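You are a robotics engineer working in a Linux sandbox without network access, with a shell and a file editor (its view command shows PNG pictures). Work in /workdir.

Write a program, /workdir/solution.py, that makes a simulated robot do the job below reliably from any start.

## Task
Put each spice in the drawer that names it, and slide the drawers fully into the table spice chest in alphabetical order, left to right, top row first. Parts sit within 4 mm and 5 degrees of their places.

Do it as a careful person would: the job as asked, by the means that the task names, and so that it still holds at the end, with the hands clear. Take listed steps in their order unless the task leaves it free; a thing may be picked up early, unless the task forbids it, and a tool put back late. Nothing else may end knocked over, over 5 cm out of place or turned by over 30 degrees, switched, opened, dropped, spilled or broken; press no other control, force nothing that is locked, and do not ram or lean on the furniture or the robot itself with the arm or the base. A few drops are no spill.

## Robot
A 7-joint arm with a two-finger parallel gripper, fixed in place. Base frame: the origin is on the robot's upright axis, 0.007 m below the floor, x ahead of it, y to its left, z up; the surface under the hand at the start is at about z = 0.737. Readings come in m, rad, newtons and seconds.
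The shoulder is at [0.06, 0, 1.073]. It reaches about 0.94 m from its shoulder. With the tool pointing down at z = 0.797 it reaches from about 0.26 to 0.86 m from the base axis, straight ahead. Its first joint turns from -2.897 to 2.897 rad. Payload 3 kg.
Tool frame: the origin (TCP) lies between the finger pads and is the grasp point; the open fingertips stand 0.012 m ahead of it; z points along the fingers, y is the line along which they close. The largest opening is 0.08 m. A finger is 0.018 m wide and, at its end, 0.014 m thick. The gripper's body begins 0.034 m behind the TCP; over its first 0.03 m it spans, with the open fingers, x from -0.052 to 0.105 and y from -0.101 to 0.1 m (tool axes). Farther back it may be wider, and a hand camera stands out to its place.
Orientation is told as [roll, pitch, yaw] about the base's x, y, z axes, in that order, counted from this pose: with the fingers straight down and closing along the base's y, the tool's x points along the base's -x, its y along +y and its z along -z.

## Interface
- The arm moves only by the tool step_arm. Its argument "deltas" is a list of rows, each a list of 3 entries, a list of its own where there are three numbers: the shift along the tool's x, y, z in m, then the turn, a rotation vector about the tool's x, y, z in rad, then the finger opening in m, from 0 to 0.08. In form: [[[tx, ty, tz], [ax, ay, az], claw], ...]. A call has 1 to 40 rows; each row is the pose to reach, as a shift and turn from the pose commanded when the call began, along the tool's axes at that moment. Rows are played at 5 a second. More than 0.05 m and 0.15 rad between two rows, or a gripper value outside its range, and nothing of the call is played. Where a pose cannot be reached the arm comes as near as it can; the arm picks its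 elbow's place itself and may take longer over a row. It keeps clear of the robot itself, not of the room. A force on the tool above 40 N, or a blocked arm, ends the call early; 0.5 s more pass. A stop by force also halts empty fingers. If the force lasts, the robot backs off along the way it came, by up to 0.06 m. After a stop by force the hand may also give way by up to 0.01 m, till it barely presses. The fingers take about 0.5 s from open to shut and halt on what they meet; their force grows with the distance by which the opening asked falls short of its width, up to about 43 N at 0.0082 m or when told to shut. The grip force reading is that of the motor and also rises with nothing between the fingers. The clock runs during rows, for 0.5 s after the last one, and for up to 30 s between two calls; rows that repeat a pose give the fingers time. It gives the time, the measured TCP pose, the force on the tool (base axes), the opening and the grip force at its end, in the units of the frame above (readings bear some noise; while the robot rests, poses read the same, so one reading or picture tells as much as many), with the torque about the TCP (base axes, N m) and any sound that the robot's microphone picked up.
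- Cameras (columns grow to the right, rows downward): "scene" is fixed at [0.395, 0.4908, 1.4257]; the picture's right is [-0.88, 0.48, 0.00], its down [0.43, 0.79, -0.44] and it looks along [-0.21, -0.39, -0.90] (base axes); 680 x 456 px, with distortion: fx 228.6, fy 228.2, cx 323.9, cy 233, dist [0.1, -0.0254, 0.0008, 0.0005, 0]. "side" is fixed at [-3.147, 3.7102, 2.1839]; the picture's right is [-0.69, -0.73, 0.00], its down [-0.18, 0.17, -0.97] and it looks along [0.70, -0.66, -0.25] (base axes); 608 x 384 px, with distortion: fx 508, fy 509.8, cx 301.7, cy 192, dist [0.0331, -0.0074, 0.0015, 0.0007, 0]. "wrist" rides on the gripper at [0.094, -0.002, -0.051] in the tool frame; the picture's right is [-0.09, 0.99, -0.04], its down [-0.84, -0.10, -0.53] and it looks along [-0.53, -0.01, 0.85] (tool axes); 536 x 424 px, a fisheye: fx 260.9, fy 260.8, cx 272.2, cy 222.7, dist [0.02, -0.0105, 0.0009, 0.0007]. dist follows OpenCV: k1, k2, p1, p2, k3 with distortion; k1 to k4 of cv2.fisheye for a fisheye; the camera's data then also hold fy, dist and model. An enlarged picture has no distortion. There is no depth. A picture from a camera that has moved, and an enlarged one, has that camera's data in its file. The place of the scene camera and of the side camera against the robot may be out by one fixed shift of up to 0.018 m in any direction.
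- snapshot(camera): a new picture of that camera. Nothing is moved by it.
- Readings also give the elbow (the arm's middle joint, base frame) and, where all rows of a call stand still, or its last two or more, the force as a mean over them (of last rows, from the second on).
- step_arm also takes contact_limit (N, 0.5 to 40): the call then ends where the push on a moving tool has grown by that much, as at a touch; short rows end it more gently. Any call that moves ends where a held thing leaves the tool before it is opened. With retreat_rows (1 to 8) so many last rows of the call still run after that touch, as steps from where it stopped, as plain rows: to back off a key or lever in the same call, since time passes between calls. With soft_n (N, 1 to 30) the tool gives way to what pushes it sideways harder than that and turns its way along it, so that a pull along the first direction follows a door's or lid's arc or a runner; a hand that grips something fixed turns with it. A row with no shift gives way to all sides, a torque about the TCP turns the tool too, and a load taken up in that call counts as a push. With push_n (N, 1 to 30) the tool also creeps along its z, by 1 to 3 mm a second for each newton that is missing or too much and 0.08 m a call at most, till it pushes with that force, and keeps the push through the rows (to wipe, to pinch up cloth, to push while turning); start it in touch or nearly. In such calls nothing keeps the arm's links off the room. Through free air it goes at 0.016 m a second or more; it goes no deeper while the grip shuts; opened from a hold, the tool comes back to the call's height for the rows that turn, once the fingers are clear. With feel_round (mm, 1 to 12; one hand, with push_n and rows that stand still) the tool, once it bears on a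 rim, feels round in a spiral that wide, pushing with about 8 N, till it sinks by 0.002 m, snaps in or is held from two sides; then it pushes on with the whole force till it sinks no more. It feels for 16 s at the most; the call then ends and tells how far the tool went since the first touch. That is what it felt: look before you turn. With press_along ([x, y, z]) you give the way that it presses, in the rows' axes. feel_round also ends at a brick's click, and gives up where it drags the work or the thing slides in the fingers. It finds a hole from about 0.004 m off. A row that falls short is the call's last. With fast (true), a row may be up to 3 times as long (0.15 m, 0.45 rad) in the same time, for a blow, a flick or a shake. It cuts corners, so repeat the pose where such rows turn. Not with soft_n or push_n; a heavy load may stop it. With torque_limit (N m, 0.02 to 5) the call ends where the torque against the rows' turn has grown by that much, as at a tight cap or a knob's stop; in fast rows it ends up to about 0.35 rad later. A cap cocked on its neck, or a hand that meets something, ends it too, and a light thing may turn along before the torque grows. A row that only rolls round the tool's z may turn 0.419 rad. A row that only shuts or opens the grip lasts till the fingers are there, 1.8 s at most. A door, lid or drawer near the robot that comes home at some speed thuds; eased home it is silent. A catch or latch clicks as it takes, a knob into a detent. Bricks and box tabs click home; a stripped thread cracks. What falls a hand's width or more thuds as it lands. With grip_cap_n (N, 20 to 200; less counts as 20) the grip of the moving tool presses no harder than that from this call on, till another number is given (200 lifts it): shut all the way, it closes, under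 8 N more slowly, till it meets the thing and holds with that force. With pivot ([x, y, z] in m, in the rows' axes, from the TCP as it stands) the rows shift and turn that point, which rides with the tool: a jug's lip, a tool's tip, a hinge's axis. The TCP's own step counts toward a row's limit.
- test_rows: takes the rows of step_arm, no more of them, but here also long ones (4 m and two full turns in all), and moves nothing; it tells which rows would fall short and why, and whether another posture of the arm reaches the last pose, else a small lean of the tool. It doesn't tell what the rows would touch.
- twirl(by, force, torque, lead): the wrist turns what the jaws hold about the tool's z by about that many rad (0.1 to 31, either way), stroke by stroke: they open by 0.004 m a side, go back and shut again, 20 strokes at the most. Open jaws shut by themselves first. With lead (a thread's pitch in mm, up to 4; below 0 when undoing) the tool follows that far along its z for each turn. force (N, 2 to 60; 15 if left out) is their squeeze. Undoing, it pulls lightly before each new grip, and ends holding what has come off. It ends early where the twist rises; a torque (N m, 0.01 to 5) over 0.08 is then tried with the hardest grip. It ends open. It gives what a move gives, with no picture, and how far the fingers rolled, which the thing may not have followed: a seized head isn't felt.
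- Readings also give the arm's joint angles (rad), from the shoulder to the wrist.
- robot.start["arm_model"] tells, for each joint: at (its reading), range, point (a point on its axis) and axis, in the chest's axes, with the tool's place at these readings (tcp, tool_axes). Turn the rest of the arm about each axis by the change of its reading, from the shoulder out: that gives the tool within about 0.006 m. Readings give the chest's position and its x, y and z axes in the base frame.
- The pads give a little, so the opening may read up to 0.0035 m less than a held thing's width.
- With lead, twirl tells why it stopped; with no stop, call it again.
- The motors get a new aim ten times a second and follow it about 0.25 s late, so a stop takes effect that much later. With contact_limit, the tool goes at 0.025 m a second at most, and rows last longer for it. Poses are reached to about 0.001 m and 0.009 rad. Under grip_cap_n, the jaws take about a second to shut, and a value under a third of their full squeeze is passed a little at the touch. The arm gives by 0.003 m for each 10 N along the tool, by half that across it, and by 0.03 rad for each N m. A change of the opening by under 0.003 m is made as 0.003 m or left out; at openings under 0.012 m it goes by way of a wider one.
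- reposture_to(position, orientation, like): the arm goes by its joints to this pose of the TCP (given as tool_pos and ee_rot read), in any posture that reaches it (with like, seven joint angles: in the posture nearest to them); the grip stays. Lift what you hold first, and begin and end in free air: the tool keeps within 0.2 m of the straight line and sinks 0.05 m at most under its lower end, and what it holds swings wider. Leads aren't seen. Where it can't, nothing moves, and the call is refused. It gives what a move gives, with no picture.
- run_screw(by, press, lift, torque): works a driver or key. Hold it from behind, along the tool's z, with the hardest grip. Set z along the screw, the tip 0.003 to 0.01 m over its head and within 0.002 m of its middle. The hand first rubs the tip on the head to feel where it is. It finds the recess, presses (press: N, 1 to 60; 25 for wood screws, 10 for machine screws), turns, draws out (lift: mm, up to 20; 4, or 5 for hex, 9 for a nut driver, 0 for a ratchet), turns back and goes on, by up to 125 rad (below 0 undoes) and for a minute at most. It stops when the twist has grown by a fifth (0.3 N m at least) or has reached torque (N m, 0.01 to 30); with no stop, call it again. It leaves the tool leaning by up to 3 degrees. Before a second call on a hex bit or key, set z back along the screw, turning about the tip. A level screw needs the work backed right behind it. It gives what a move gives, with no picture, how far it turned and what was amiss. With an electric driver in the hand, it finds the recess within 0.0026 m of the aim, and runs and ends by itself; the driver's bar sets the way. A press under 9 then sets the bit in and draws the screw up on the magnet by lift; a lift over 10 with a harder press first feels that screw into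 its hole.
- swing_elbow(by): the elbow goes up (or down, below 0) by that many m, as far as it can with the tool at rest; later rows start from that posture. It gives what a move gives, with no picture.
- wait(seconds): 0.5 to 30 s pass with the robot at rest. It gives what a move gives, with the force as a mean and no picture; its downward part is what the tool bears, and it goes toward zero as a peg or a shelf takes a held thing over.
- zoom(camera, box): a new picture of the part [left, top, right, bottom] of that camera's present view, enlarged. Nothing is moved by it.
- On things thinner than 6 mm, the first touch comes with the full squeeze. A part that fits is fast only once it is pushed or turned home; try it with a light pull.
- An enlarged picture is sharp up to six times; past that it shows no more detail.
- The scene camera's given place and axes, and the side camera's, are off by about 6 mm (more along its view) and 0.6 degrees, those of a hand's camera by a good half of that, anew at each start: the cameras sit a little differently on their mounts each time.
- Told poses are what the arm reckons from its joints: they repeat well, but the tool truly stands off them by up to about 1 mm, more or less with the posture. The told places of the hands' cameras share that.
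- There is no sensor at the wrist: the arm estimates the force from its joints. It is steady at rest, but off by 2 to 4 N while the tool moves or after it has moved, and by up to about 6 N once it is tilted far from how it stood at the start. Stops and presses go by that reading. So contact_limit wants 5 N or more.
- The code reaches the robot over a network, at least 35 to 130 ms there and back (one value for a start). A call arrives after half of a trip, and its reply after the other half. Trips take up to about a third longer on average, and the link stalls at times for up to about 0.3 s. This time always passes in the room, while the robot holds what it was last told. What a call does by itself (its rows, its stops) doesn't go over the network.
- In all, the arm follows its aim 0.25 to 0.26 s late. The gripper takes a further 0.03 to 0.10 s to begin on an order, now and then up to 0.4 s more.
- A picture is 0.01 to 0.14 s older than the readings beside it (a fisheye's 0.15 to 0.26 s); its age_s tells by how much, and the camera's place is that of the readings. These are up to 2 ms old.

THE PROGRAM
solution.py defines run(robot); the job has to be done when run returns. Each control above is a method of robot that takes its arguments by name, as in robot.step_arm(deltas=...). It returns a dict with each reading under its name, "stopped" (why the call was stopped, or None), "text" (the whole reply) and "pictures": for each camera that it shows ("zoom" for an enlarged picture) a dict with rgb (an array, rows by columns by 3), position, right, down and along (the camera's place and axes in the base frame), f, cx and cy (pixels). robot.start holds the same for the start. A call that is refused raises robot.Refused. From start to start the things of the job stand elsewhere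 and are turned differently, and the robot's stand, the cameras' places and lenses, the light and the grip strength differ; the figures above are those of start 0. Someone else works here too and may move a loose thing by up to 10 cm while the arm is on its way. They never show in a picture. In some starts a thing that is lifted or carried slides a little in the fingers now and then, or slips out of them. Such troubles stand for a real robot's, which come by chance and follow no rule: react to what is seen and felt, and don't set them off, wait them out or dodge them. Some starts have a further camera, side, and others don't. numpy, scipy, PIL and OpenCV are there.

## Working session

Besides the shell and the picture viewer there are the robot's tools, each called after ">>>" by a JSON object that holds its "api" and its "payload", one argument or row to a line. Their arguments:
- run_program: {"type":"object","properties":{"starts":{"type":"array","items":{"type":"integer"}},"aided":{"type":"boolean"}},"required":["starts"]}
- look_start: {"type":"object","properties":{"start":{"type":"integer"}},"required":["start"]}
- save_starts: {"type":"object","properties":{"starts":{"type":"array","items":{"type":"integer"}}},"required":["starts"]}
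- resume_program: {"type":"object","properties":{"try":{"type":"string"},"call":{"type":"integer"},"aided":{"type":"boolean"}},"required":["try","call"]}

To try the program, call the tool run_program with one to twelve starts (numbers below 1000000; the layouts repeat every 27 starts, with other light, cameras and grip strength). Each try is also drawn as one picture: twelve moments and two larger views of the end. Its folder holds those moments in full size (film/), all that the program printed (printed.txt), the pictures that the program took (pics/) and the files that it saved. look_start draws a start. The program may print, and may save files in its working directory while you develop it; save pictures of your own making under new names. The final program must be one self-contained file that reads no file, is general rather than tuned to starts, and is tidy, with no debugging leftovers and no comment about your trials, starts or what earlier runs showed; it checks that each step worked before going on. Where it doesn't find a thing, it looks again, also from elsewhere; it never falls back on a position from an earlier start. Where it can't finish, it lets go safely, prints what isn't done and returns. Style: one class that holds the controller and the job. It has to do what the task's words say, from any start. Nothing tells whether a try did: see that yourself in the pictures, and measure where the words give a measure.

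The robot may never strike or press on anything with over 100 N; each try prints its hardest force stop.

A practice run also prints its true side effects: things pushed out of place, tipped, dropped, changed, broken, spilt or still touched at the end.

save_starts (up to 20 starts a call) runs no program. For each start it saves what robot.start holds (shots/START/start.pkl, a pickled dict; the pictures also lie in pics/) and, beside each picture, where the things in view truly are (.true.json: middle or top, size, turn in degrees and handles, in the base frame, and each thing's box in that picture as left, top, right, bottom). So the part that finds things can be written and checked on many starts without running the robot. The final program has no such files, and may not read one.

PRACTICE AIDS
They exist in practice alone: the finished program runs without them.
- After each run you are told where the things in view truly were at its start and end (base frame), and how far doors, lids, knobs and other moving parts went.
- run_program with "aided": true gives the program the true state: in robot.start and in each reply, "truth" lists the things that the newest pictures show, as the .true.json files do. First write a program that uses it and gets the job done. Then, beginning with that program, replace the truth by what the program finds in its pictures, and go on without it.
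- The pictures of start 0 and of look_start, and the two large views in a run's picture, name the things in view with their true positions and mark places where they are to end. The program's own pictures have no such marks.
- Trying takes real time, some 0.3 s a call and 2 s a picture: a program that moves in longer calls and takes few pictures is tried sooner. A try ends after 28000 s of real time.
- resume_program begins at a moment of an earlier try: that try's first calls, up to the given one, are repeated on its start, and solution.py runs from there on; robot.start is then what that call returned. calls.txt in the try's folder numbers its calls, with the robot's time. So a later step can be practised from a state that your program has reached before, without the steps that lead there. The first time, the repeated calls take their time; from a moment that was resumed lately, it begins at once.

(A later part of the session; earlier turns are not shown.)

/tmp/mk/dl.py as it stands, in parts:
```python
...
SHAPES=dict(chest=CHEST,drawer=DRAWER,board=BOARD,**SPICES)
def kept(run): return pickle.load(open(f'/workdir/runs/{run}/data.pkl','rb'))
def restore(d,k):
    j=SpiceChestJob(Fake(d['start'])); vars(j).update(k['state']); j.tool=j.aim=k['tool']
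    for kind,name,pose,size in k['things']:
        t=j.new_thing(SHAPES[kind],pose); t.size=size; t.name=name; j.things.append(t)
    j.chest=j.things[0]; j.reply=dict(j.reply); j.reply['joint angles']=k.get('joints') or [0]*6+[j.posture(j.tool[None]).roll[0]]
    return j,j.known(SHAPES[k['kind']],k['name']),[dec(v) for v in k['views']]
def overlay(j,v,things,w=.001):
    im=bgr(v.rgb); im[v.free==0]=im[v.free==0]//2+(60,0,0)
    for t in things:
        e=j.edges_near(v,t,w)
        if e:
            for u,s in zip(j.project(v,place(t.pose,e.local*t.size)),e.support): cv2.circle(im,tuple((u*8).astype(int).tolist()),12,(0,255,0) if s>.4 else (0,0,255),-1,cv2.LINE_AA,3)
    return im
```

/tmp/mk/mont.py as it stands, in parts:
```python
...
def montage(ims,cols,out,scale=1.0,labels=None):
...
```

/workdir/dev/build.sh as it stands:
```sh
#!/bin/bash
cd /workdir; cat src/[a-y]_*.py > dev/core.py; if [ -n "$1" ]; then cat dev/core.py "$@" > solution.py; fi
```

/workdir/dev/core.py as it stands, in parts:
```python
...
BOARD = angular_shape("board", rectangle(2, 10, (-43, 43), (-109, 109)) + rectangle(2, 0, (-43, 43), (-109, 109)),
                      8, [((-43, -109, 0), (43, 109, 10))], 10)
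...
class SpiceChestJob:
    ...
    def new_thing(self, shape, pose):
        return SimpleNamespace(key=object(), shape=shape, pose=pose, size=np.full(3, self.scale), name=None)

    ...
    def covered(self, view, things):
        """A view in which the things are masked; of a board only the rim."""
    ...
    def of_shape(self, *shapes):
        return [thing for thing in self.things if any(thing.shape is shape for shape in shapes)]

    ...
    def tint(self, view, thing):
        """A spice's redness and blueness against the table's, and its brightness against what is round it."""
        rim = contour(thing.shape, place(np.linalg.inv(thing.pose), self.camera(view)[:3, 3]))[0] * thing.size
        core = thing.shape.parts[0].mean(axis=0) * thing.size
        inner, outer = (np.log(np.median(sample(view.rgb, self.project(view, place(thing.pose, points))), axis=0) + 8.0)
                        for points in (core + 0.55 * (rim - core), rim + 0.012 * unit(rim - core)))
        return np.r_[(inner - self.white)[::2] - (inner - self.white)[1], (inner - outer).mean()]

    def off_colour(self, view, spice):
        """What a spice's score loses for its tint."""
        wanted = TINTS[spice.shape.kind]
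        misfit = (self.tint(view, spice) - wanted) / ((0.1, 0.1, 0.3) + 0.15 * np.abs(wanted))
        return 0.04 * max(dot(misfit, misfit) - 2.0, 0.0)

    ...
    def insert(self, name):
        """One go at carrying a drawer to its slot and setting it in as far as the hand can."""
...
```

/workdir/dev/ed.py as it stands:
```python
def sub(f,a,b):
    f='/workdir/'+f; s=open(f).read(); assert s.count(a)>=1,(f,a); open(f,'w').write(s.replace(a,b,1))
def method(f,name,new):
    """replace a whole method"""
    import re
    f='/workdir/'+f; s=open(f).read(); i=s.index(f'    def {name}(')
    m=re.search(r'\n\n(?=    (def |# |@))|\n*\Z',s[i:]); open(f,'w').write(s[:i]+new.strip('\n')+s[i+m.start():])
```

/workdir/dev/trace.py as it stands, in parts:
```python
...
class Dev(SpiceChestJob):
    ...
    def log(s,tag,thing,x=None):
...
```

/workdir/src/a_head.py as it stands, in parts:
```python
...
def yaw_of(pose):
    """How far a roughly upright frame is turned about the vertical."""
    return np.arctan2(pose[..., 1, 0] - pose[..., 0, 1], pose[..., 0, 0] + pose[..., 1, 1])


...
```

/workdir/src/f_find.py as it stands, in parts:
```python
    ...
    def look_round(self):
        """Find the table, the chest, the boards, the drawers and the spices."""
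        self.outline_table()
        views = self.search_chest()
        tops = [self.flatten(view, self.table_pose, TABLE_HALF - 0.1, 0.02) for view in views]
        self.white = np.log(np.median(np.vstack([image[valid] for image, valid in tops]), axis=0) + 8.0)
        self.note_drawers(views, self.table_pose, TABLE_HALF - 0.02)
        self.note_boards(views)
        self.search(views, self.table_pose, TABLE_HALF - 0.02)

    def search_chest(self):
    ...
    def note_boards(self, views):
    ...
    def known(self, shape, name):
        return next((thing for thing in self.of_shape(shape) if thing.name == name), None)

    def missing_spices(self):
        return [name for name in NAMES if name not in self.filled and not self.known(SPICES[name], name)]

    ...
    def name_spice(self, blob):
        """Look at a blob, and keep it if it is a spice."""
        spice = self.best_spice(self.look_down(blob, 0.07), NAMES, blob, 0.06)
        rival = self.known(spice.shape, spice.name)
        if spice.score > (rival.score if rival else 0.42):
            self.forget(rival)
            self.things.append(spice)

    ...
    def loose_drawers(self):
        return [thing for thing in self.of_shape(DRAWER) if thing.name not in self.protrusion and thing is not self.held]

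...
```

View /workdir/view/a.png

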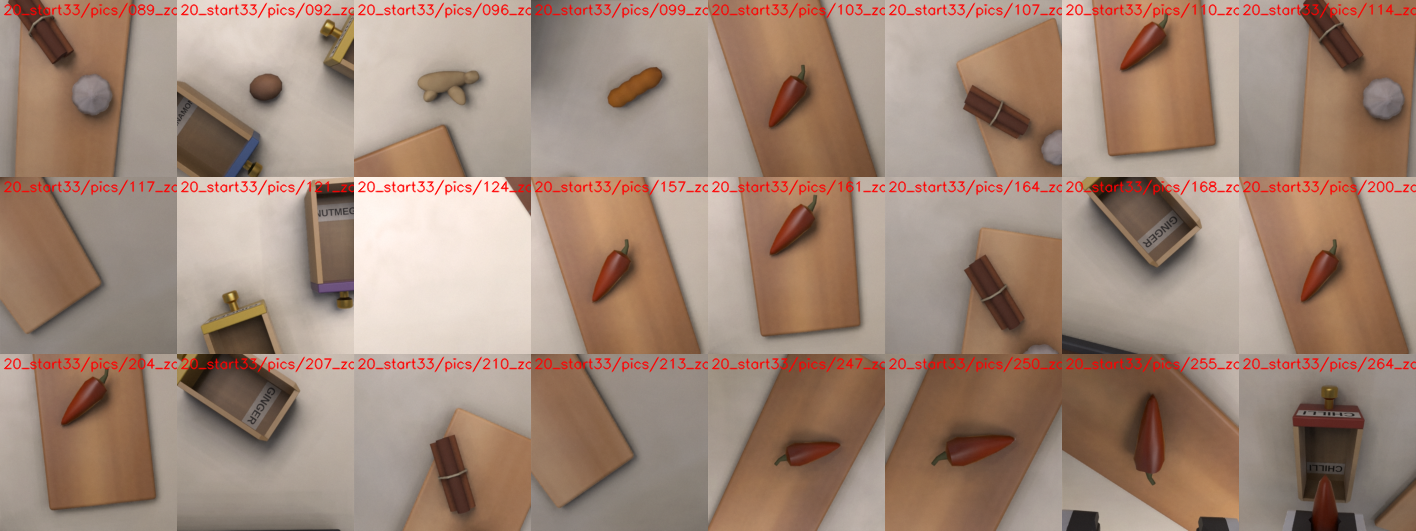

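```bash
cd /workdir; cat > /tmp/e.py <<'EOF'
import sys; sys.path.insert(0,'dev')
from ed import *
sub('src/f_find.py','''        rival = self.known(spice.shape, spice.name)
''','''        self.log("spice", spice, spice.score)
        rival = self.known(spice.shape, spice.name)
''')
sub('src/f_find.py','''        self.note_boards(views)
''','''        self.note_boards(views)
        self.log("boards", self.chest, views)
''')
EOF
python /tmp/e.py; cat > dev/lookonly.py <<'EOF'

class Look(Dev):
    def run(s): s.look_round(); print(s.missing_spices(),len(s.loose_drawers()))
Dev=Look
EOF
dev/build.sh dev/trace.py dev/lookonly.py
```

```text
(no output)
```

>>> {"api": "run_program", "payload": {
  "starts": [33],
  "aided": true
}}

```text
start 33: the program ran to its end; ended at 110 s after 93 calls; force stops 0; side effects: none; picture: runs/021_start33/film.png
truly, at the start (base frame, m): chilli spice drawer middle [0.497, -0.355, 0.744], turned -161.0 degrees; dried chilli middle [0.781, 0.212, 0.743], turned 150.0 degrees; cinnamon spice drawer middle [0.527, -0.01, 0.744], turned 91.0 degrees; cinnamon bundle middle [0.626, -0.266, 0.746], turned -142.0 degrees; garlic spice drawer middle [0.519, 0.348, 0.744], turned -111.0 degrees; small garlic bulb middle [0.668, -0.318, 0.749], turned 110.0 degrees; ginger spice drawer middle [0.598, 0.124, 0.744], turned -83.0 degrees; ginger root middle [0.783, 0.4, 0.735], turned -90.0 degrees; nutmeg spice drawer middle [0.532, 0.214, 0.744], turned 82.0 degrees; large nutmeg middle [0.541, 0.05, 0.736], turned 142.0 degrees; turmeric spice drawer middle [0.379, -0.089, 0.744], turned -95.0 degrees; turmeric finger middle [0.785, -0.173, 0.734], turned -87.0 degrees; table spice chest middle [0.702, -0.013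, 0.79], turned -139.0 degrees
truly, at the end (base frame, m): chilli spice drawer middle [0.497, -0.355, 0.744], turned -161.0 degrees; dried chilli middle [0.781, 0.212, 0.743], turned 150.0 degrees; cinnamon spice drawer middle [0.527, -0.01, 0.744], turned 91.0 degrees; cinnamon bundle middle [0.626, -0.266, 0.746], turned -142.0 degrees; garlic spice drawer middle [0.519, 0.348, 0.744], turned -111.0 degrees; small garlic bulb middle [0.668, -0.318, 0.749], turned 110.0 degrees; ginger spice drawer middle [0.598, 0.124, 0.744], turned -83.0 degrees; ginger root middle [0.783, 0.4, 0.735], turned -90.0 degrees; nutmeg spice drawer middle [0.532, 0.214, 0.744], turned 82.0 degrees; large nutmeg middle [0.541, 0.05, 0.736], turned 142.0 degrees; turmeric spice drawer middle [0.379, -0.089, 0.744], turned -95.0 degrees; turmeric finger middle [0.785, -0.173, 0.734], turned -87.0 degrees; beech spice board middle [0.649, -0.331, 0.731], turned -93.0 degrees; table spice chest middle [0.702, -0.013, 0.79], turned -139.0 degrees
[] 6
cpu 13 MB 295
```

```bash
cd /workdir; cat runs/021_start33/log.txt | cut -c1-120; cat > dev/t7.py <<'EOF'
from dl import *
d=kept('021_start33'); ims=[]
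for k in d['kept']:
    if k['tag']=='spice':
        j,_,V=restore(d,k); t=j.new_thing(SHAPES[k['kind']],k['pose']); ims.append(overlay(j,j.covered(V[0],j.things),[t])); print(k['kind'],j.tint(V[0],t),j.off_colour(V[0],t))
print([(b.pose[:2,3],b.size,np.degrees(yaw_of(b.pose))) for b in j.of_shape(BOARD)],[(v['centre'],v['size'],v['yaw']) for n,v in k['truth'].items() if 'board' in n],j.white)
montage(ims,6,'/workdir/view/a.png',.4)
EOF
python dev/t7.py
```

```text
54 boards None   err[-0.7  0.3 -0.4] yaw0.1 tilt0.0/0 age0 
75 spice nutmeg  0.9239 err[ 0.8 -0.6  1. ] yaw-0.6 tilt0.0/0 age0 
78 spice cinnamon  0.5341 err[  0.7 -20.9   0.6] yaw179.8 tilt0.0/0 age0 
81 spice ginger  0.603 err[ 0.8  0.5 -0.3] yaw-0.5 tilt0.0/0 age0 
84 spice turmeric  0.8571 err[ 0.7 -0.2  0.5] yaw179.6 tilt0.0/0 age0 
87 spice chilli  0.4816 err[ 1.  -5.2  2.5] yaw0.1 tilt0.0/9 age0 
90 spice ginger  -0.0217 err[ -54.3 -168.9  -10. ] yaw-180.0 tilt180.0/0 age0 
93 spice garlic  0.546 err[0.7 1.2 0.5] yaw-88.7 tilt0.0/0 age0 
nutmeg [ 0.2532 -0.1383 -0.8016] 0.0
cinnamon [ 0.3669 -0.1802 -0.6263] 0.0
ginger [ 0.1361 -0.1536 -0.4446] 0.0
turmeric [ 0.4306 -0.676  -0.6937] 0.0
chilli [ 0.7505 -0.2348 -0.5899] 0.2876520797595021
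ginger [ 0.3961 -0.1509 -0.5174] 0.12589357934373102
garlic [0.0331 0.1097 0.1751] 0.0
[(array([0.7791, 0.2461]), array([1.045 , 1.0608, 1.    ]), np.float64(20.17971704994447)), (array([ 0.6487, -0.3293]), array([1.0186, 1.0583, 1.    ]), np.float64(-2.3088544160005324))] [([0.778, 0.245, 0.731], [0.231, 0.089, 0.01], -70.0), ([0.649, -0.331, 0.731], [0.231, 0.089, 0.01], -93.0)] [5.1215 5.077  4.9754]
```

View /workdir/view/a.png

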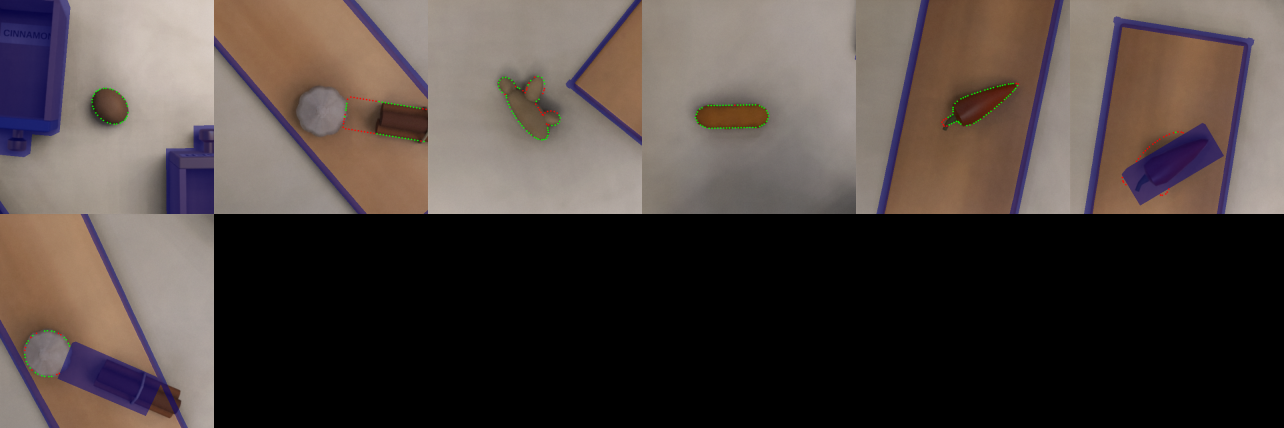

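```bash
cd /workdir && ls . src dev runs | head -150 && wc -l src/*.py
```

```text
.:
cache
data
dev
pics
runs
shots
solution.py
src
start0
view

dev:
base0.py
build.sh
collect.py
core.py
dl.py
drop.py
ed.py
inside.py
lookonly.py
m2.py
measure.py
mock.py
mont.py
rep.py
show.py
stats.py
t1.py
t4.py
t5.py
t6.py
t7.py
t8.py
t_blob.py
t_chest.py
t_class.py
t_drawer.py
t_gar.py
t_hand.py
t_in.py
t_label.py
t_mosaic.py
t_nut.py
t_ortho.py
t_post.py
t_read.py
t_route.py
t_sizes.py
t_slide.py
t_spice.py
t_table.py
trace.py
truths.pkl

runs:
002_start1
004_start1
005_start1
006_start1
009_start12
009_start13
009_start14
009_start15
009_start16
009_start17
009_start18
009_start19
009_start20
009_start21
009_start22
009_start23
010_start24
010_start25
010_start26
010_start27
010_start28
010_start29
010_start30
010_start31
010_start32
010_start33
010_start34
010_start35
011_start3
012_start3
013_start3
013_start5
014_start0
014_start1
014_start2
014_start4
014_start5
014_start6
014_start7
014_start8
015_start10
015_start11
015_start12
015_start4
015_start7
015_start9
016_start10
016_start13
016_start14
016_start15
016_start2
016_start9
017_start16
017_start17
017_start18
017_start19
017_start20
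017_start21
018_start20
018_start22
018_start23
018_start24
018_start25
018_start26
019_start13
019_start16
019_start22
020_start25
020_start27
020_start28
020_start29
020_start30
020_start31
020_start32
020_start33
020_start34
020_start35
021_start33

src:
a_head.py
b_models.py
c_arm.py
d_table.py
e_sight.py
f_find.py
g_plan.py
h_job.py
  119 src/a_head.py
  148 src/b_models.py
  418 src/c_arm.py
   76 src/d_table.py
  209 src/e_sight.py
  240 src/f_find.py
  198 src/g_plan.py
  319 src/h_job.py
 1727 total
```

```bash
cd /workdir && cat src/a_head.py src/b_models.py src/c_arm.py
```

```text
"""Fill six spice drawers and slide them into the spice chest in alphabetical order."""

from collections import Counter
from itertools import islice, product, takewhile
from types import SimpleNamespace

import cv2
import numpy as np
from scipy import fft, ndimage, signal
from scipy.optimize import linear_sum_assignment
from scipy.spatial import ConvexHull
from scipy.spatial.transform import Rotation

MM = 1e-3
NAMES = sorted(["chilli", "cinnamon", "garlic", "ginger", "nutmeg", "turmeric"])
UP = np.array([0.0, 0.0, 1.0])
FINGERS_DOWN = np.diag([-1.0, 1.0, -1.0, 1.0])
EASY_POSTURE = (-0.2, 0.0, 2.3, 0.0, 1.04)
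HAND_BODY = np.array([(-0.021, -0.103, -0.135), (0.021, 0.103, -0.034)])
FINGERTIP = np.array([(-9, 0, 9), (-6, 0, 12), (6, 0, 12), (9, 0, 9)]) * MM
FINGER_THICKNESS = 14.5 * MM
WIDE_OPEN = 0.08
HOVER = 0.06
FLUSH = 1.5 * MM
SQUARE = 0.3
MOST_TRIES = 9

# How far a thing may be off in a fit: its shift (m) and its turn (rad), along its own axes.
ON_PLANE = (0.005, 0.005, 0, 0, 0, 0.15)
ANY_WAY = (0.005, 0.005, 0.005, 0.15, 0.15, 0.15)


class Setback(Exception):
    """A step did not work."""


# Frames: 4 x 4 matrices, single or stacked.

def frame(position=(0.0, 0.0, 0.0), turn=(0.0, 0.0, 0.0)):
    """The frame at a position, turned by a rotation vector."""
    position, turn = np.broadcast_arrays(np.asarray(position, float), np.asarray(turn, float))
    out = np.zeros(position.shape[:-1] + (4, 4))
    matrices = Rotation.from_rotvec(turn.reshape(-1, 3).copy()).as_matrix()
    out[..., :3, :3] = matrices.reshape(out.shape[:-2] + (3, 3))
    out[..., :3, 3] = position
    out[..., 3, 3] = 1.0
    return out


def about(axis, angle):
    """A turn about the axis 0, 1 or 2."""
    return frame(turn=np.multiply.outer(angle, np.eye(3)[axis]))


def place(pose, points):
    """Points of a frame, told in the frame's parent."""
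    points = np.asarray(points, float)
    origin = pose[..., :3, 3] if points.ndim == 1 else pose[..., None, :3, 3]
    return points @ np.swapaxes(pose[..., :3, :3], -1, -2) + origin


def unit(vectors):
    return vectors / (np.linalg.norm(vectors, axis=-1, keepdims=True) + 1e-12)


def dot(a, b):
    return np.sum(a * b, axis=-1)


def wrap(angle, period=2 * np.pi):
    return (angle + period / 2) % period - period / 2


def heading(angle):
    return np.stack([np.cos(angle), np.sin(angle), np.zeros_like(angle)], axis=-1)


def yaw_of(pose):
    """How far a roughly upright frame is turned about the vertical."""
    return np.arctan2(pose[..., 1, 0] - pose[..., 0, 1], pose[..., 0, 0] + pose[..., 1, 1])


def turn_of(pose):
    return Rotation.from_matrix(pose[..., :3, :3]).as_rotvec()


def gap(a, b):
    """The distance and the angle between frames."""
    between = np.linalg.inv(a) @ b
    return np.linalg.norm(between[..., :3, 3], axis=-1), np.linalg.norm(turn_of(between), axis=-1)


def grid(*axes):
    """All combinations of the values, as one flat array for each axis."""
    return [values.ravel() for values in np.meshgrid(*axes, indexing="ij")]


def raised(poses, height):
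    return frame(np.multiply.outer(height, UP)) @ poses


def box_skin(low, high, spacing, sides=1):
    """Points that cover the faces of a box; with 2 sides its edges, with 3 its corners."""
    axes = [np.linspace(a, b, int(np.ceil((b - a) / spacing)) + 1) for a, b in zip(low, high)]
    points = np.stack(grid(*axes), axis=1)
    return points[(np.isclose(points, low) | np.isclose(points, high)).sum(axis=1) >= sides]


def barrier(distance, least, fade):
    """A cost that is infinite under a least distance and fades beyond it."""
    return np.where(distance < least, np.inf, 1.5 * np.exp(-np.maximum(distance - least, 0) / fade))


def box_distance(points, low, high):
    """The signed distance of points from a box."""
    beyond = np.array([np.maximum(a - along, along - b) for along, a, b in zip(np.moveaxis(points, -1, 0), low, high)])
    return np.sqrt((np.maximum(beyond, 0.0) ** 2).sum(axis=0)) + np.minimum(beyond.max(axis=0), 0.0)


# The shapes of the things, in mm at their nominal size. Each stands on its xy plane. For the chest and the
# drawers, x runs to the right as seen from the front and y to the rear.

def rectangle(axis, level, first, second):
    """The edges of a rectangle that lies across an axis."""
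    corners = [np.insert([float(first[i]), second[k]], axis, level) for i, k in ((0, 0), (1, 0), (1, 1), (0, 1))]
    return list(zip(corners, corners[1:] + corners[:1]))


def mirrored(edges):
    return [*np.array(edges, float), *np.array(edges) * (-1, 1, 1)]


def along_edges(edges, spacing):
    """Points along straight edges, and the direction at each."""
    starts, ends = np.array(edges, float).transpose(1, 0, 2)
    counts = np.maximum(1, np.round(np.linalg.norm(ends - starts, axis=1) / spacing)).astype(int)
    shares = np.concatenate([(np.arange(count) + 0.8) / (count + 0.6) for count in counts])
    starts, spans = np.repeat(starts, counts, axis=0), np.repeat(ends - starts, counts, axis=0)
    return (starts + shares[:, None] * spans) * MM, unit(spans)


def angular_shape(kind, edges, spacing, boxes, level):
    """A shape with fixed edges. Its level is the height of the outline that it shows from above."""
    points, directions = along_edges(edges, spacing)
    boxes = np.array(boxes) * MM
    return SimpleNamespace(kind=kind, points=points, directions=directions, parts=None, boxes=boxes, level=level * MM,
                           bounds=np.array([boxes[:, 0].min(axis=0), boxes[:, 1].max(axis=0)]))


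def turned(start, end, radii):
    """Rings of points on a solid of revolution; the rings lie closer towards its ends."""
    start, end = np.array(start, float), np.array(end, float)
    across = unit(np.cross(end - start, (1, 0, 0)))
    ring = heading(np.arange(20) * np.pi / 10)[:, :2] @ [across, unit(np.cross(end - start, across))]
    centres = start + np.outer(np.sin(np.linspace(0, np.pi / 2, len(radii))) ** 2, end - start)
    return (centres[:, None] + np.multiply.outer(radii, ring)).reshape(-1, 3) * MM


def spice_shape(kind, *parts):
    """A shape made of convex parts, with its length along y."""
    bounds = np.array([np.vstack(parts).min(axis=0), np.vstack(parts).max(axis=0)])
    return SimpleNamespace(kind=kind, parts=parts, boxes=bounds[None], bounds=bounds, level=0.45 * bounds[1, 2])


TABLE_HALF = np.array([0.43, 0.65])
SLOTS = np.array([(x, -42.5, z) for z in (73.9, 32.0) for x in (-55.1, 0.0, 55.1)]) * MM
CHEST = angular_shape(
    "chest",
    [edge for x, y, z in SLOTS / MM for edge in rectangle(1, y, (x - 24.3, x + 24.3), (z, z + 35.05))]
    + rectangle(2, 119.3, (-56, 56), (-25.2, 3.2)) + rectangle(2, 118.7, (-92, 92), (-45.5, 45.5))[1:]
    + rectangle(2, 0.1, (-95, 95), (-47, 48))
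    + mirrored([((0, -45.5, 109.0), (92, -45.5, 109.0)), ((0, -42.5, 20.3), (85.8, -42.5, 20.3)),
                ((85.8, -42.5, 20.3), (85.8, -42.5, 109.0)), ((85.8, 43.1, 20.3), (85.8, 43.1, 109.0)),
                ((85.8, -42.5, 20.3), (85.8, 43.1, 20.3))]),
    8, [((-92, -45.5, 109.0), (92, 45.5, 118.7)), ((-85.8, -42.5, 0), (85.8, 43.1, 109.0)),
        ((-95, -47, 0), (95, 48, 20.3))], 119.0)
DRAWER = angular_shape(
    "drawer",
    rectangle(2, 33.5, (-23.25, 23.25), (0, 6.2)) + rectangle(1, 0, (-21.1, 21.1), (19.3, 30.7))
    + rectangle(2, 3.75, (-19.5, 19.5), (53.4, 66.5))[::2]
    + mirrored([((0, 0, 0), (23.25, 0, 0)), ((23.25, 0, 0), (23.25, 0, 33.5)), ((23.25, 6.2, 0), (23.25, 6.2, 33.5)),
                ((23.25, 6.2, 33.5), (23.25, 73.5, 33.5)), ((19.65, 6.2, 33.5), (19.65, 73.5, 33.5)),
                ((23.25, 6.2, 0), (23.25, 73.5, 0)), ((23.25, 73.5, 33.5), (20.9, 79.1, 31)),
                ((0, 79.1, 31), (19.65, 79.1, 31)), ((0, 75.4, 31), (19.65, 75.4, 31)),
                ((0, 79.1, 2.1), (19.65, 79.1, 2.1)), ((19.65, 6.2, 3.75), (19.65, 6.2, 33.5)),
                ((0, 6.2, 3.75), (19.65, 6.2, 3.75))]),
    4, [((-23.25, 0, 0), (23.25, 6.2, 33.5)), ((-23.25, 0, 0), (-19.65, 73.5, 33.5)),
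        ((19.65, 0, 0), (23.25, 73.5, 33.5)), ((-20.9, 75.4, 2.1), (20.9, 79.1, 31)),
        ((-23.25, 0, 0), (23.25, 73.5, 3.75)), ((-6, -15.2, 7), (6, 0, 19))], 33.5)
BOARD = angular_shape("board", rectangle(2, 10, (-43, 43), (-109, 109)) + rectangle(2, 0, (-43, 43), (-109, 109)),
                      8, [((-43, -109, 0), (43, 109, 10))], 10)
OVAL = np.sin(np.linspace(0.05, np.pi - 0.05, 9))
SPICES = {shape.kind: shape for shape in [
    spice_shape("chilli", turned((0, -17, 9.5), (0, 26.7, 3), (4.5, 7.3, 8.6, 8.1, 6.7, 4.9, 3.1, 1.3, 0.3)),
                turned((0, -17, 9.5), (0, -26, 11), (2.4, 2))),
    spice_shape("cinnamon", *(turned((x, -28, z), (x, 28, z), (5, 5)) for x, z in ((-4.9, 5), (4.9, 5), (0, 13.6)))),
    spice_shape("garlic", turned((0, 0, 0), (0, 0, 24), (5, 8, 12, 14.6, 14.6, 11.8, 7.5, 3.5, 2))),
    spice_shape("ginger", turned((-3.5, -23, 7.5), (-7, 18, 7.5), 7.8 * OVAL),
                turned((-7, 12.5, 7.5), (-8.5, 24.8, 7.5), 5 * OVAL),
                turned((0.3, 2.3, 7.5), (13.7, 13.3, 7.5), 5.5 * OVAL),
                turned((2, -9.7, 7.5), (10.7, -17, 7.5), 4.7 * OVAL)),
    spice_shape("nutmeg", turned((0, -12.8, 9.7), (0, 12.8, 9.7), 9.9 * OVAL)),
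    spice_shape("turmeric", turned((0, -24.3, 7.3), (0, 24.3, 7.3), (0.7, 4.6, 7.4, 7.4, 7.4, 7.4, 7.4, 4.6, 0.7)))]}
# Redness and blueness against the table, and brightness against the ground, as logarithms.
TINTS = {"chilli": (0.83, 0.12, -0.53), "cinnamon": (0.39, -0.14, -0.82), "garlic": (0.0, 0.07, 0.06),
         "ginger": (0.14, -0.22, -0.3), "nutmeg": (0.21, -0.14, -0.75), "turmeric": (0.42, -0.67, -0.6)}
CAVITY = np.array([(-19.65, 6.2, 3.75), (19.65, 75.4, 33.5)]) * MM
FLOOR_MIDDLE = np.r_[CAVITY.mean(axis=0)[:2], CAVITY[0, 2]]
KNOB_TIP = np.array([0, -15.2, 13]) * MM
# How far a drawer stands out of the chest when it is lined up with its slot, and at most when it stays in it.
LINED_UP = 110 * MM
LODGED = 51 * MM


def is_long(shape):
    breadth, length, _ = np.ptp(shape.bounds, axis=0)
    return length > 1.5 * breadth


def hidden_by(boxes, points, eye):
    """Which points the boxes hide from an eye."""
    ray = eye - points + 1e-12
    first, second = (boxes[:, None, 0] - points) / ray, (boxes[:, None, 1] - points) / ray
    enter, leave = np.minimum(first, second).max(axis=2), np.maximum(first, second).min(axis=2)
    return ((leave > enter) & (leave > 0) & (enter < 1)).any(axis=0)


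def contour(shape, eye):
    """The points of a shape's edges that show from an eye, and the edge's direction at each."""
    if shape.parts is None:
        shown = ~hidden_by(shape.boxes + np.array([[0.4], [-0.4]]) * MM, shape.points, eye)
        return shape.points[shown], shape.directions[shown]
    across = unit(np.cross(eye, (0.01, 1.0, 0.0)))
    screen = np.stack([across, unit(np.cross(eye, across))], axis=1)
    hulls = [ConvexHull(part @ screen) for part in shape.parts]
    points, directions = along_edges(np.vstack([part[hull.simplices] for part, hull in zip(shape.parts, hulls)]) / MM, 2)
    depths = [(points @ screen @ hull.equations[:, :2].T + hull.equations[:, 2]).max(axis=1) for hull in hulls]
    shown = np.flatnonzero(np.min(depths, axis=0) > -0.1 * MM)
    shown = shown[np.unique(np.round(points[shown] @ screen / (1.5 * MM)), axis=0, return_index=True)[1]]
    return points[shown], directions[shown]


def edge_field(image, faint, blur=0.8):
    """For each pixel its colour edge as a complex number: twice the angle of its normal, of size 1 well above faint."""
    tone = cv2.GaussianBlur(np.log(image + 12.0), (0, 0), blur)
    slope = cv2.Sobel(tone, -1, 1, 0, scale=1 / 8) + 1j * cv2.Sobel(tone, -1, 0, 1, scale=1 / 8)
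    return (slope ** 2).mean(axis=2) / ((abs(slope) ** 2).mean(axis=2) + faint ** 2)


def sample(image, spots):
    """The values of an image at pixel positions of any array shape."""
    values = cv2.remap(image, spots.reshape(len(spots), -1, 2).astype(np.float32), None, cv2.INTER_LINEAR)
    return values.reshape(spots.shape[:-1] + image.shape[2:])


def lettering(name, width):
    """A name in bold capitals as a picture of its ink, so many pixels wide."""
    letters = []
    for letter in name.upper():
        ink = cv2.putText(np.zeros((120, 120), np.uint8), letter, (20, 95), cv2.FONT_HERSHEY_SIMPLEX, 3, 255, 14)
        left, top, across, down = cv2.boundingRect(ink)
        breadth = {"I": 15, "L": 50, "T": 54, "E": 56, "G": 66, "O": 66, "M": 71}.get(letter, 61)
        letters.append(np.pad(cv2.resize(ink[top:top + down, left:left + across], (breadth, 69)), ((10, 10), (6, 6))))
    ink = np.hstack(letters).astype(np.float32)
    return cv2.resize(ink, None, fx=width / ink.shape[1], fy=width / ink.shape[1], interpolation=cv2.INTER_AREA)


class SpiceChestJob:
    """The controller of the arm, its sight, and the job."""

    def __init__(self, robot):
        self.robot = robot
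        self.note(robot.start)
        self.aim = self.tool.copy()
        self.claw = WIDE_OPEN
        self.measure_arm(robot.start)
        self.mount_error = np.eye(4)
        self.lens = self.as_view(robot.start["pictures"]["wrist"])
        self.mount = np.linalg.inv(self.tool) @ self.lens.told
        self.hand_skin = self.outline_hand()
        self.table = self.shoulder[2] - 0.343
        self.table_pose = None
        self.scale = 1.03
        self.things = []
        self.held = None
        self.chest = None
        self.white = np.zeros(3)
        self.failed = []
        self.front_colours = {}
        self.lifted = set()
        self.filled = set()
        self.protrusion = {}
        self.tries = Counter()
        self.moves = Counter()

    # The arm's model.

    def measure_arm(self, start):
        """Take the links' lengths from the arm's own description."""
        model = start["arm_model"]
        points, axes = np.array(model["point"]), np.array(model["axis"])
        hand = np.array(model["tcp"]) - points[5]
        self.shoulder = points[1] + start["chest position"]
        self.limits = np.array(model["range"])
        self.upper_arm = np.linalg.norm(points[3] - points[1])
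        self.forearm = np.linalg.norm(points[5] - points[3])
        self.forearm_kink = np.arccos(unit(points[5] - points[3]) @ axes[4])
        self.hand_length = hand @ axes[6]
        self.hand_offset = np.linalg.norm(hand - self.hand_length * axes[6])

    def forward(self, joints):
        """The tool's pose for joint angles, single or stacked."""
        model = self.robot.start["arm_model"]
        poses = frame(self.robot.start["chest position"])
        turns = np.moveaxis(joints - model["at"], -1, 0)
        for point, axis, turn in zip(np.array(model["point"]), unit(np.array(model["axis"])), turns):
            poses = poses @ frame(point, np.multiply.outer(turn, axis)) @ frame(-point)
        return poses @ frame(model["tcp"], Rotation.from_matrix(np.transpose(model["tool_axes"])).as_rotvec())

    def bearing(self, points):
        return np.arctan2(points[..., 1] - self.shoulder[1], points[..., 0] - self.shoulder[0])
< truncated lines 322-429 >
...xp(-(distance / 0.1) ** 2 - (angle / 0.35) ** 2)
        return cost

    # Moving.

    def note(self, reply):
        """Keep the readings of a reply."""
        self.reply = reply
        turn = Rotation.from_euler("xyz", reply["ee_rot"]).as_rotvec()
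        self.tool = frame(reply["tool_pos"], turn) @ FINGERS_DOWN
        self.opening = reply["opening"]

    def as_rows(self, poses):
        relative = np.linalg.inv(self.aim) @ poses
        return [[shift.tolist(), turn.tolist(), float(self.claw)]
                for shift, turn in zip(relative[:, :3, 3], turn_of(relative))]

    def in_reach(self, way):
        """Whether the arm, from its present posture, can follow a way as far as rows can tell its turn."""
        rows = self.as_rows(way[::-1][::len(way) // 40 + 1][::-1])
        for before, row in zip(rows, rows[1:]):
            if np.linalg.norm(np.subtract(row[1], before[1])) > np.pi:
                row[1] = (row[1] - 2 * np.pi * unit(np.array(row[1]))).tolist()
        rows = list(takewhile(lambda row: np.linalg.norm(row[1]) < 4.6, rows))
        return "would fall short" not in self.robot.test_rows(deltas=rows)["text"]

    def play(self, poses, **options):
        """Move through poses that lie a row apart. True if the tool got to the last one."""
        while len(poses):
            count = min(40, len(poses))
            count = max(1, int(np.cumprod(gap(self.aim, poses[:count])[1] < 3.0).sum()))
            self.note(self.robot.step_arm(deltas=self.as_rows(poses[:count]), **options))
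            self.aim, poses = poses[count - 1], poses[count:]
            distance, angle = gap(self.aim, self.tool)
            if self.reply["stopped"] or distance > 4 * MM or angle > 0.04:
                self.aim = self.tool.copy()
                return False
            drift = np.linalg.inv(self.aim) @ self.tool
            self.aim = self.aim @ frame(0.25 * drift[:3, 3], 0.25 * turn_of(drift))
        return True

    def slide(self, goal, step=0.02, rest=1, **options):
        """Move straight to a pose, by at most a step in each row."""
        whole = np.linalg.inv(self.aim) @ goal
        distance, angle = gap(self.aim, goal)
        count = int(np.ceil(max(distance / step, angle / min(0.12, 6 * step), 1)))
        share = np.minimum(np.arange(1, count + rest + 1) / count, 1.0)[:, None]
        return self.play(self.aim @ frame(share * whole[:3, 3], share * turn_of(whole)), **options)

    def set_claw(self, opening, rows=2, **options):
        self.claw = float(np.clip(opening, 0.0, WIDE_OPEN))
        self.note(self.robot.step_arm(deltas=self.as_rows(np.stack([self.aim] * rows)), **options))

    def as_station(self, pose, roll):
        """A pose as radius, bearing, height, yaw against the bearing (on the wrist's side) and lean."""
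        position, upright = pose[:3, 3], pose @ FINGERS_DOWN
        yaw, bearing = yaw_of(upright), self.bearing(position)
        lean = turn_of(about(2, -yaw) @ upright)
        return np.array([self.radius(position), bearing, position[2], wrap(yaw - bearing + roll) - roll, *lean[:2]])

    def through(self, stations, step):
        """The rows of a smooth way through stations."""
        def poses(at):
            position = self.shoulder * (1, 1, 0) + at[:, :1] * heading(at[:, 1]) + at[:, 2:3] * UP
            lean = frame(turn=np.pad(at[:, 4:], ((0, 0), (0, 1))))
            return frame(position) @ about(2, at[:, 1] + at[:, 3]) @ lean @ FINGERS_DOWN

        fine = np.vstack([np.linspace(a, b, 12) for a, b in zip(stations, stations[1:])])
        way = poses(fine)
        distance, angle = gap(way[:-1], way[1:])
        rows = np.r_[0, np.cumsum(np.maximum(distance / step, angle / min(0.14, 5 * step)) + 1e-9)]
        count = int(rows[-1]) + 3
        pace = np.minimum(np.minimum(np.arange(1, count + 1), np.arange(count, 0, -1)) / 3, 1.0)
        at = np.cumsum(pace) / pace.sum() * rows[-1]
        return poses(np.stack([np.interp(at, rows, column) for column in fine.T], axis=1))

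    def routes(self, goal, step):
        """Clear ways to a pose, the plainest first. A load is kept from passing over other things."""
        start = self.as_station(self.aim, self.reply["joint angles"][6])
        end = self.as_station(goal, self.posture(goal[None]).roll[0])
        more = [self.outline_fingers(max(self.opening, self.claw))]
        if self.held:
            more.append(place(self.held.in_hand, box_skin(*self.held.shape.bounds * self.held.size, 0.012)))
        ends = np.stack([self.aim, goal])
        room_at_ends = np.minimum(self.hand_clearance(ends, more) - 1.5 * MM, 7 * MM)
        arm_room = min(0.012, self.arm_clearance(self.posture(ends)).min() - 5 * MM)
        lowest = min(start[2], end[2])
        levels = [None, max(start[2], end[2])] + [self.table + h for h in (0.1, 0.14, 0.19, 0.25)
                                                  if self.table + h > lowest + 0.015]
        plans = {}
        for level, first, last in product(levels, *[(0, 0.06, -0.06, 0.12, -0.12, 0.2, 0.3)] * 2):
            stations = np.array([start, start, start, end, end, end])
            if level is not None:
                stations[1:5, 2] = np.maximum(stations[1:5, 2], level)
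            stations[2:4, 0] -= first, last
            if any(shift and radius < 0.3 for shift, radius in zip((first, last), stations[2:4, 0])):
                continue
            legs = np.diff(stations, axis=0)
            cost = np.hypot(legs[:, 0], legs[:, 1] * stations[1:, 0]).sum() + 0.3 * (abs(first) + abs(last))
            cost += abs(legs[:, 2]).sum() * (8 if self.held else 1)
            if self.held:
                cost += 0.1 * self.overflight(place(self.through(stations, 0.03), more[1][::5]))
            plans[stations.round(2).tobytes()] = cost, stations
        tight = []
        for cost, stations in sorted(plans.values(), key=lambda plan: plan[0]):
            way = self.through(stations, 0.015)
            posture = self.posture(way)
            if not np.isfinite(posture.strain[2:]).all() or self.arm_clearance(posture).min() < arm_room:
                continue
            from_ends = np.linalg.norm(way[:, None, :3, 3] - ends[:, :3, 3], axis=-1)
            wanted = np.minimum(0.014, (room_at_ends + 0.1 * from_ends).min(axis=1))
            room = self.hand_clearance(way, more)
            if (room >= wanted).all():
                yield self.through(stations, step)
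            elif (room >= np.minimum(wanted, 3 * MM)).all():
                tight.append((cost + 50 * np.maximum(wanted - room, 0).sum(), stations))
        for _, stations in sorted(tight, key=lambda plan: plan[0]):
            yield self.through(stations, step)

    def overflight(self, points):
        """In how many rows of a way any of the points is above another thing."""
        above = np.zeros(len(points))
        for thing in self.things:
            if thing is not self.held and thing.shape is not BOARD:
                low, high = (thing.shape.bounds * thing.size)[:, :2]
                distance = box_distance(place(np.linalg.inv(thing.pose), points)[..., :2], low, high)
                above += np.clip(1 - distance.min(axis=1) / 0.025, 0, 1)
        return above.sum()

    def travel(self, goal, *onward):
        """Go through free air to a pose from which the onward poses are in reach. True if the tool got there."""
        _, _, upper_twist, _, lower_twist, _, _ = np.abs(self.reply["joint angles"])
        if (upper_twist > 1.1 or lower_twist > 1.6) and gap(self.aim, goal)[0] > 0.05 and not self.held:
            self.unwind()
        for attempt in range(2):
            way = None
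            for way in islice(self.routes(goal, 0.022 if self.held else 0.04), 20 if self.held or attempt else 2):
                if self.in_reach(np.array([*way, *onward])):
                    arrived = self.play(np.array([*way, goal, goal]))
                    if arrived or self.reply["stopped"]:
                        return arrived
                    break
            if way is None or attempt or self.held:
                break
            self.unwind()
        return False

    def unwind(self):
        """With an empty hand, go by the joints to an easy posture high over the table."""
        for _ in range(4):
            now = np.array(self.reply["joint angles"])
            easy = np.r_[self.bearing(self.tool[:3, 3]), EASY_POSTURE, np.clip(now[4] + now[6], *0.7 * self.limits[6])]
            leads = np.array(list(product((0.5, 0, 1), repeat=4)))[:, (0, 1, 0, 2, 3, 3, 3)]
            vias = now + leads * (easy - now)
            ways = np.concatenate([np.linspace(now, vias, 13, axis=1), np.linspace(vias, easy, 13, axis=1)[:, 1:]], 1)
            poses = self.forward(ways)
            gone = np.cumsum(np.linalg.norm(np.diff(poses[..., :3, 3], axis=1), axis=-1), axis=1)
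            for index in np.argsort(gone[:, -1]):
                room = self.hand_clearance(poses[index, 1:], [self.outline_fingers(self.opening)])
                if (room > np.minimum(0.02 + 0.2 * gone[index], 0.06)).all():
                    for pose, joints in zip(poses[index, 6::6], ways[index, 6::6]):
                        turn = Rotation.from_matrix((pose @ FINGERS_DOWN)[:3, :3]).as_euler("xyz")
                        self.note(self.robot.reposture_to(
                            position=pose[:3, 3].tolist(), orientation=turn.tolist(), like=joints.tolist()))
                        self.aim = self.tool.copy()
                    return
            self.back_off()

    def back_off(self):
        """Move the hand a little way up, or else off the chest."""
        front = -self.chest.pose[:3, 1] if self.chest else UP
        ways = unit(np.array([UP, -self.aim[:3, 2], UP + front, front]))
        poses = frame(np.multiply.outer(np.linspace(0.01, 0.05, 5), ways)) @ self.aim
        skin = np.vstack([self.hand_skin, self.outline_fingers(self.opening)])
        room = self.clearance(place(poses, skin), self.loose_drawers() + self.of_shape(BOARD, *SPICES.values()), table=False)
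        self.slide(poses[-1, np.minimum(room.min(axis=-1), 2 * MM).sum(axis=0).argmax()])

    # Pictures.

    def as_view(self, picture, on_hand=True):
        """A picture with its camera's data, and a mask of the pixels that the hand leaves free."""
        axes = np.stack([picture["right"], picture["down"], picture["along"]], axis=1)
        view = SimpleNamespace(
            rgb=picture["rgb"], told=frame(picture["position"], Rotation.from_matrix(axes).as_rotvec()),
            focal=np.array([picture["f"], picture.get("fy", picture["f"])]),
            middle=np.array([picture["cx"], picture["cy"]]), model=picture.get("model"), dist=picture.get("dist"),
            on_hand=on_hand, free=np.ones(picture["rgb"].shape[:2], np.uint8))
        if on_hand:
            tool = np.linalg.inv(self.camera(view)) @ self.tool
            sections = self.outline_fingers(self.opening).reshape(-1, 2, 9, 3)
            parts = [sections[k:k + 2, side].reshape(-1, 3) for k in range(len(sections) - 1) for side in (0, 1)]
            parts += [box_skin((0.0, y, -0.08), (0.021, y + 0.02, -0.034), 1) for y in np.arange(-5, 5) * 0.02]
            for part in parts:
                grown = (part[:, None] + 2 * MM * np.vstack([np.eye(3), -np.eye(3)])).reshape(-1, 3)
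                cv2.fillConvexPoly(view.free, cv2.convexHull(self.pixels(view, place(tool, grown)).astype(np.int32)), 0)
        return self.with_slopes(view)

    @staticmethod
    def with_slopes(view):
        """Add to a view its brightness slopes, and the slope under which an edge is lost in the grain."""
        smooth = cv2.GaussianBlur(view.rgb.astype(np.float32), (0, 0), 0.6 if view.dist is not None else 0.9)
        view.slopes = [cv2.Sobel(smooth, -1, 1 - k, k, scale=1 / 8) for k in (0, 1)]
        view.inner = cv2.erode(view.free, np.ones((7, 7), np.uint8), borderValue=0)
        steepness = np.linalg.norm(view.slopes[0][::3, ::3], axis=-1)
        view.noise = 2.0 * np.median(steepness) + 0.6
        view.faint = 1.5 * view.noise / (np.median(smooth[::3, ::3]) + 12.0)
        return view

    def camera(self, view):
        return view.told @ self.mount_error if view.on_hand else view.told

    @staticmethod
    def pixels(view, points):
        """Where points of the camera's frame show in a view."""
        flat = points[..., :2] / np.maximum(points[..., 2:], 1e-3)
        if view.model == "fisheye":
            angle = np.arctan2(np.linalg.norm(points[..., :2], axis=-1), points[..., 2])[..., None]
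            flat = unit(points[..., :2]) * angle * np.polyval(np.r_[view.dist[::-1], 1.0], angle ** 2)
        elif view.dist is not None:
            flat = flat * np.polyval([view.dist[1], view.dist[0], 1.0], np.minimum(dot(flat, flat), 4.0))[..., None]
        return flat * view.focal + view.middle

    def project(self, view, points):
        return self.pixels(view, place(np.linalg.inv(self.camera(view)), points))

    def snapshot(self):
        return self.as_view(self.robot.snapshot(camera="wrist")["pictures"]["wrist"])

    def close_up(self, target, reach):
        """An enlarged picture of what lies within reach of a point."""
        centre = place(np.linalg.inv(self.tool @ self.mount @ self.mount_error), target)
        across = unit(np.cross(centre, (0, 1, 0)))
        rim = centre + reach * heading(np.arange(16) * np.pi / 8)[:, :2] @ [across, unit(np.cross(centre, across))]
        spots = self.pixels(self.lens, rim)
        size = np.array(self.lens.rgb.shape[1::-1])
        low = np.clip(spots.min(axis=0), 0, size - 40)
        high = np.clip(spots.max(axis=0), low + 39, size - 1)
        box = [int(value) for value in (*low, *high)]
        return self.as_view(self.robot.zoom(camera="wrist", box=box)["pictures"]["zoom"])

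    def go_look(self, target, eye, yaw=None):
        """Bring the hand's camera to a place from which it sees a target, with the hand near a yaw."""
        ahead = unit(target - eye)
        right = unit(np.cross(heading(self.bearing(target)) - 0.5 * UP * np.sign(ahead[2]), ahead) + 1e-6)
        facing = frame(eye)
        facing[:3, :3] = np.stack([right, np.cross(ahead, right), ahead], axis=1)
        spin, nod = grid(np.arange(24) * np.pi / 12, (0.0, 0.2, 0.4))
        poses = facing @ about(2, spin) @ about(0, -nod) @ np.linalg.inv(self.mount @ self.mount_error)
        posture = self.posture(poses)
        room = np.minimum(self.hand_clearance(poses, [self.outline_fingers(WIDE_OPEN)]), self.arm_clearance(posture))
        cost = posture.strain + 0.5 * nod + np.exp(-posture.bend / 0.2) + np.where(room < 0.025, np.inf, 0)
        if yaw is None:
            cost += 0.3 * abs(posture.roll - self.reply["joint angles"][6])
        else:
            cost += 1.5 * abs(wrap(yaw_of(poses @ FINGERS_DOWN) - yaw))
        return any(np.isfinite(cost[index]) and self.travel(poses[index]) for index in np.argsort(cost)[:3])
```

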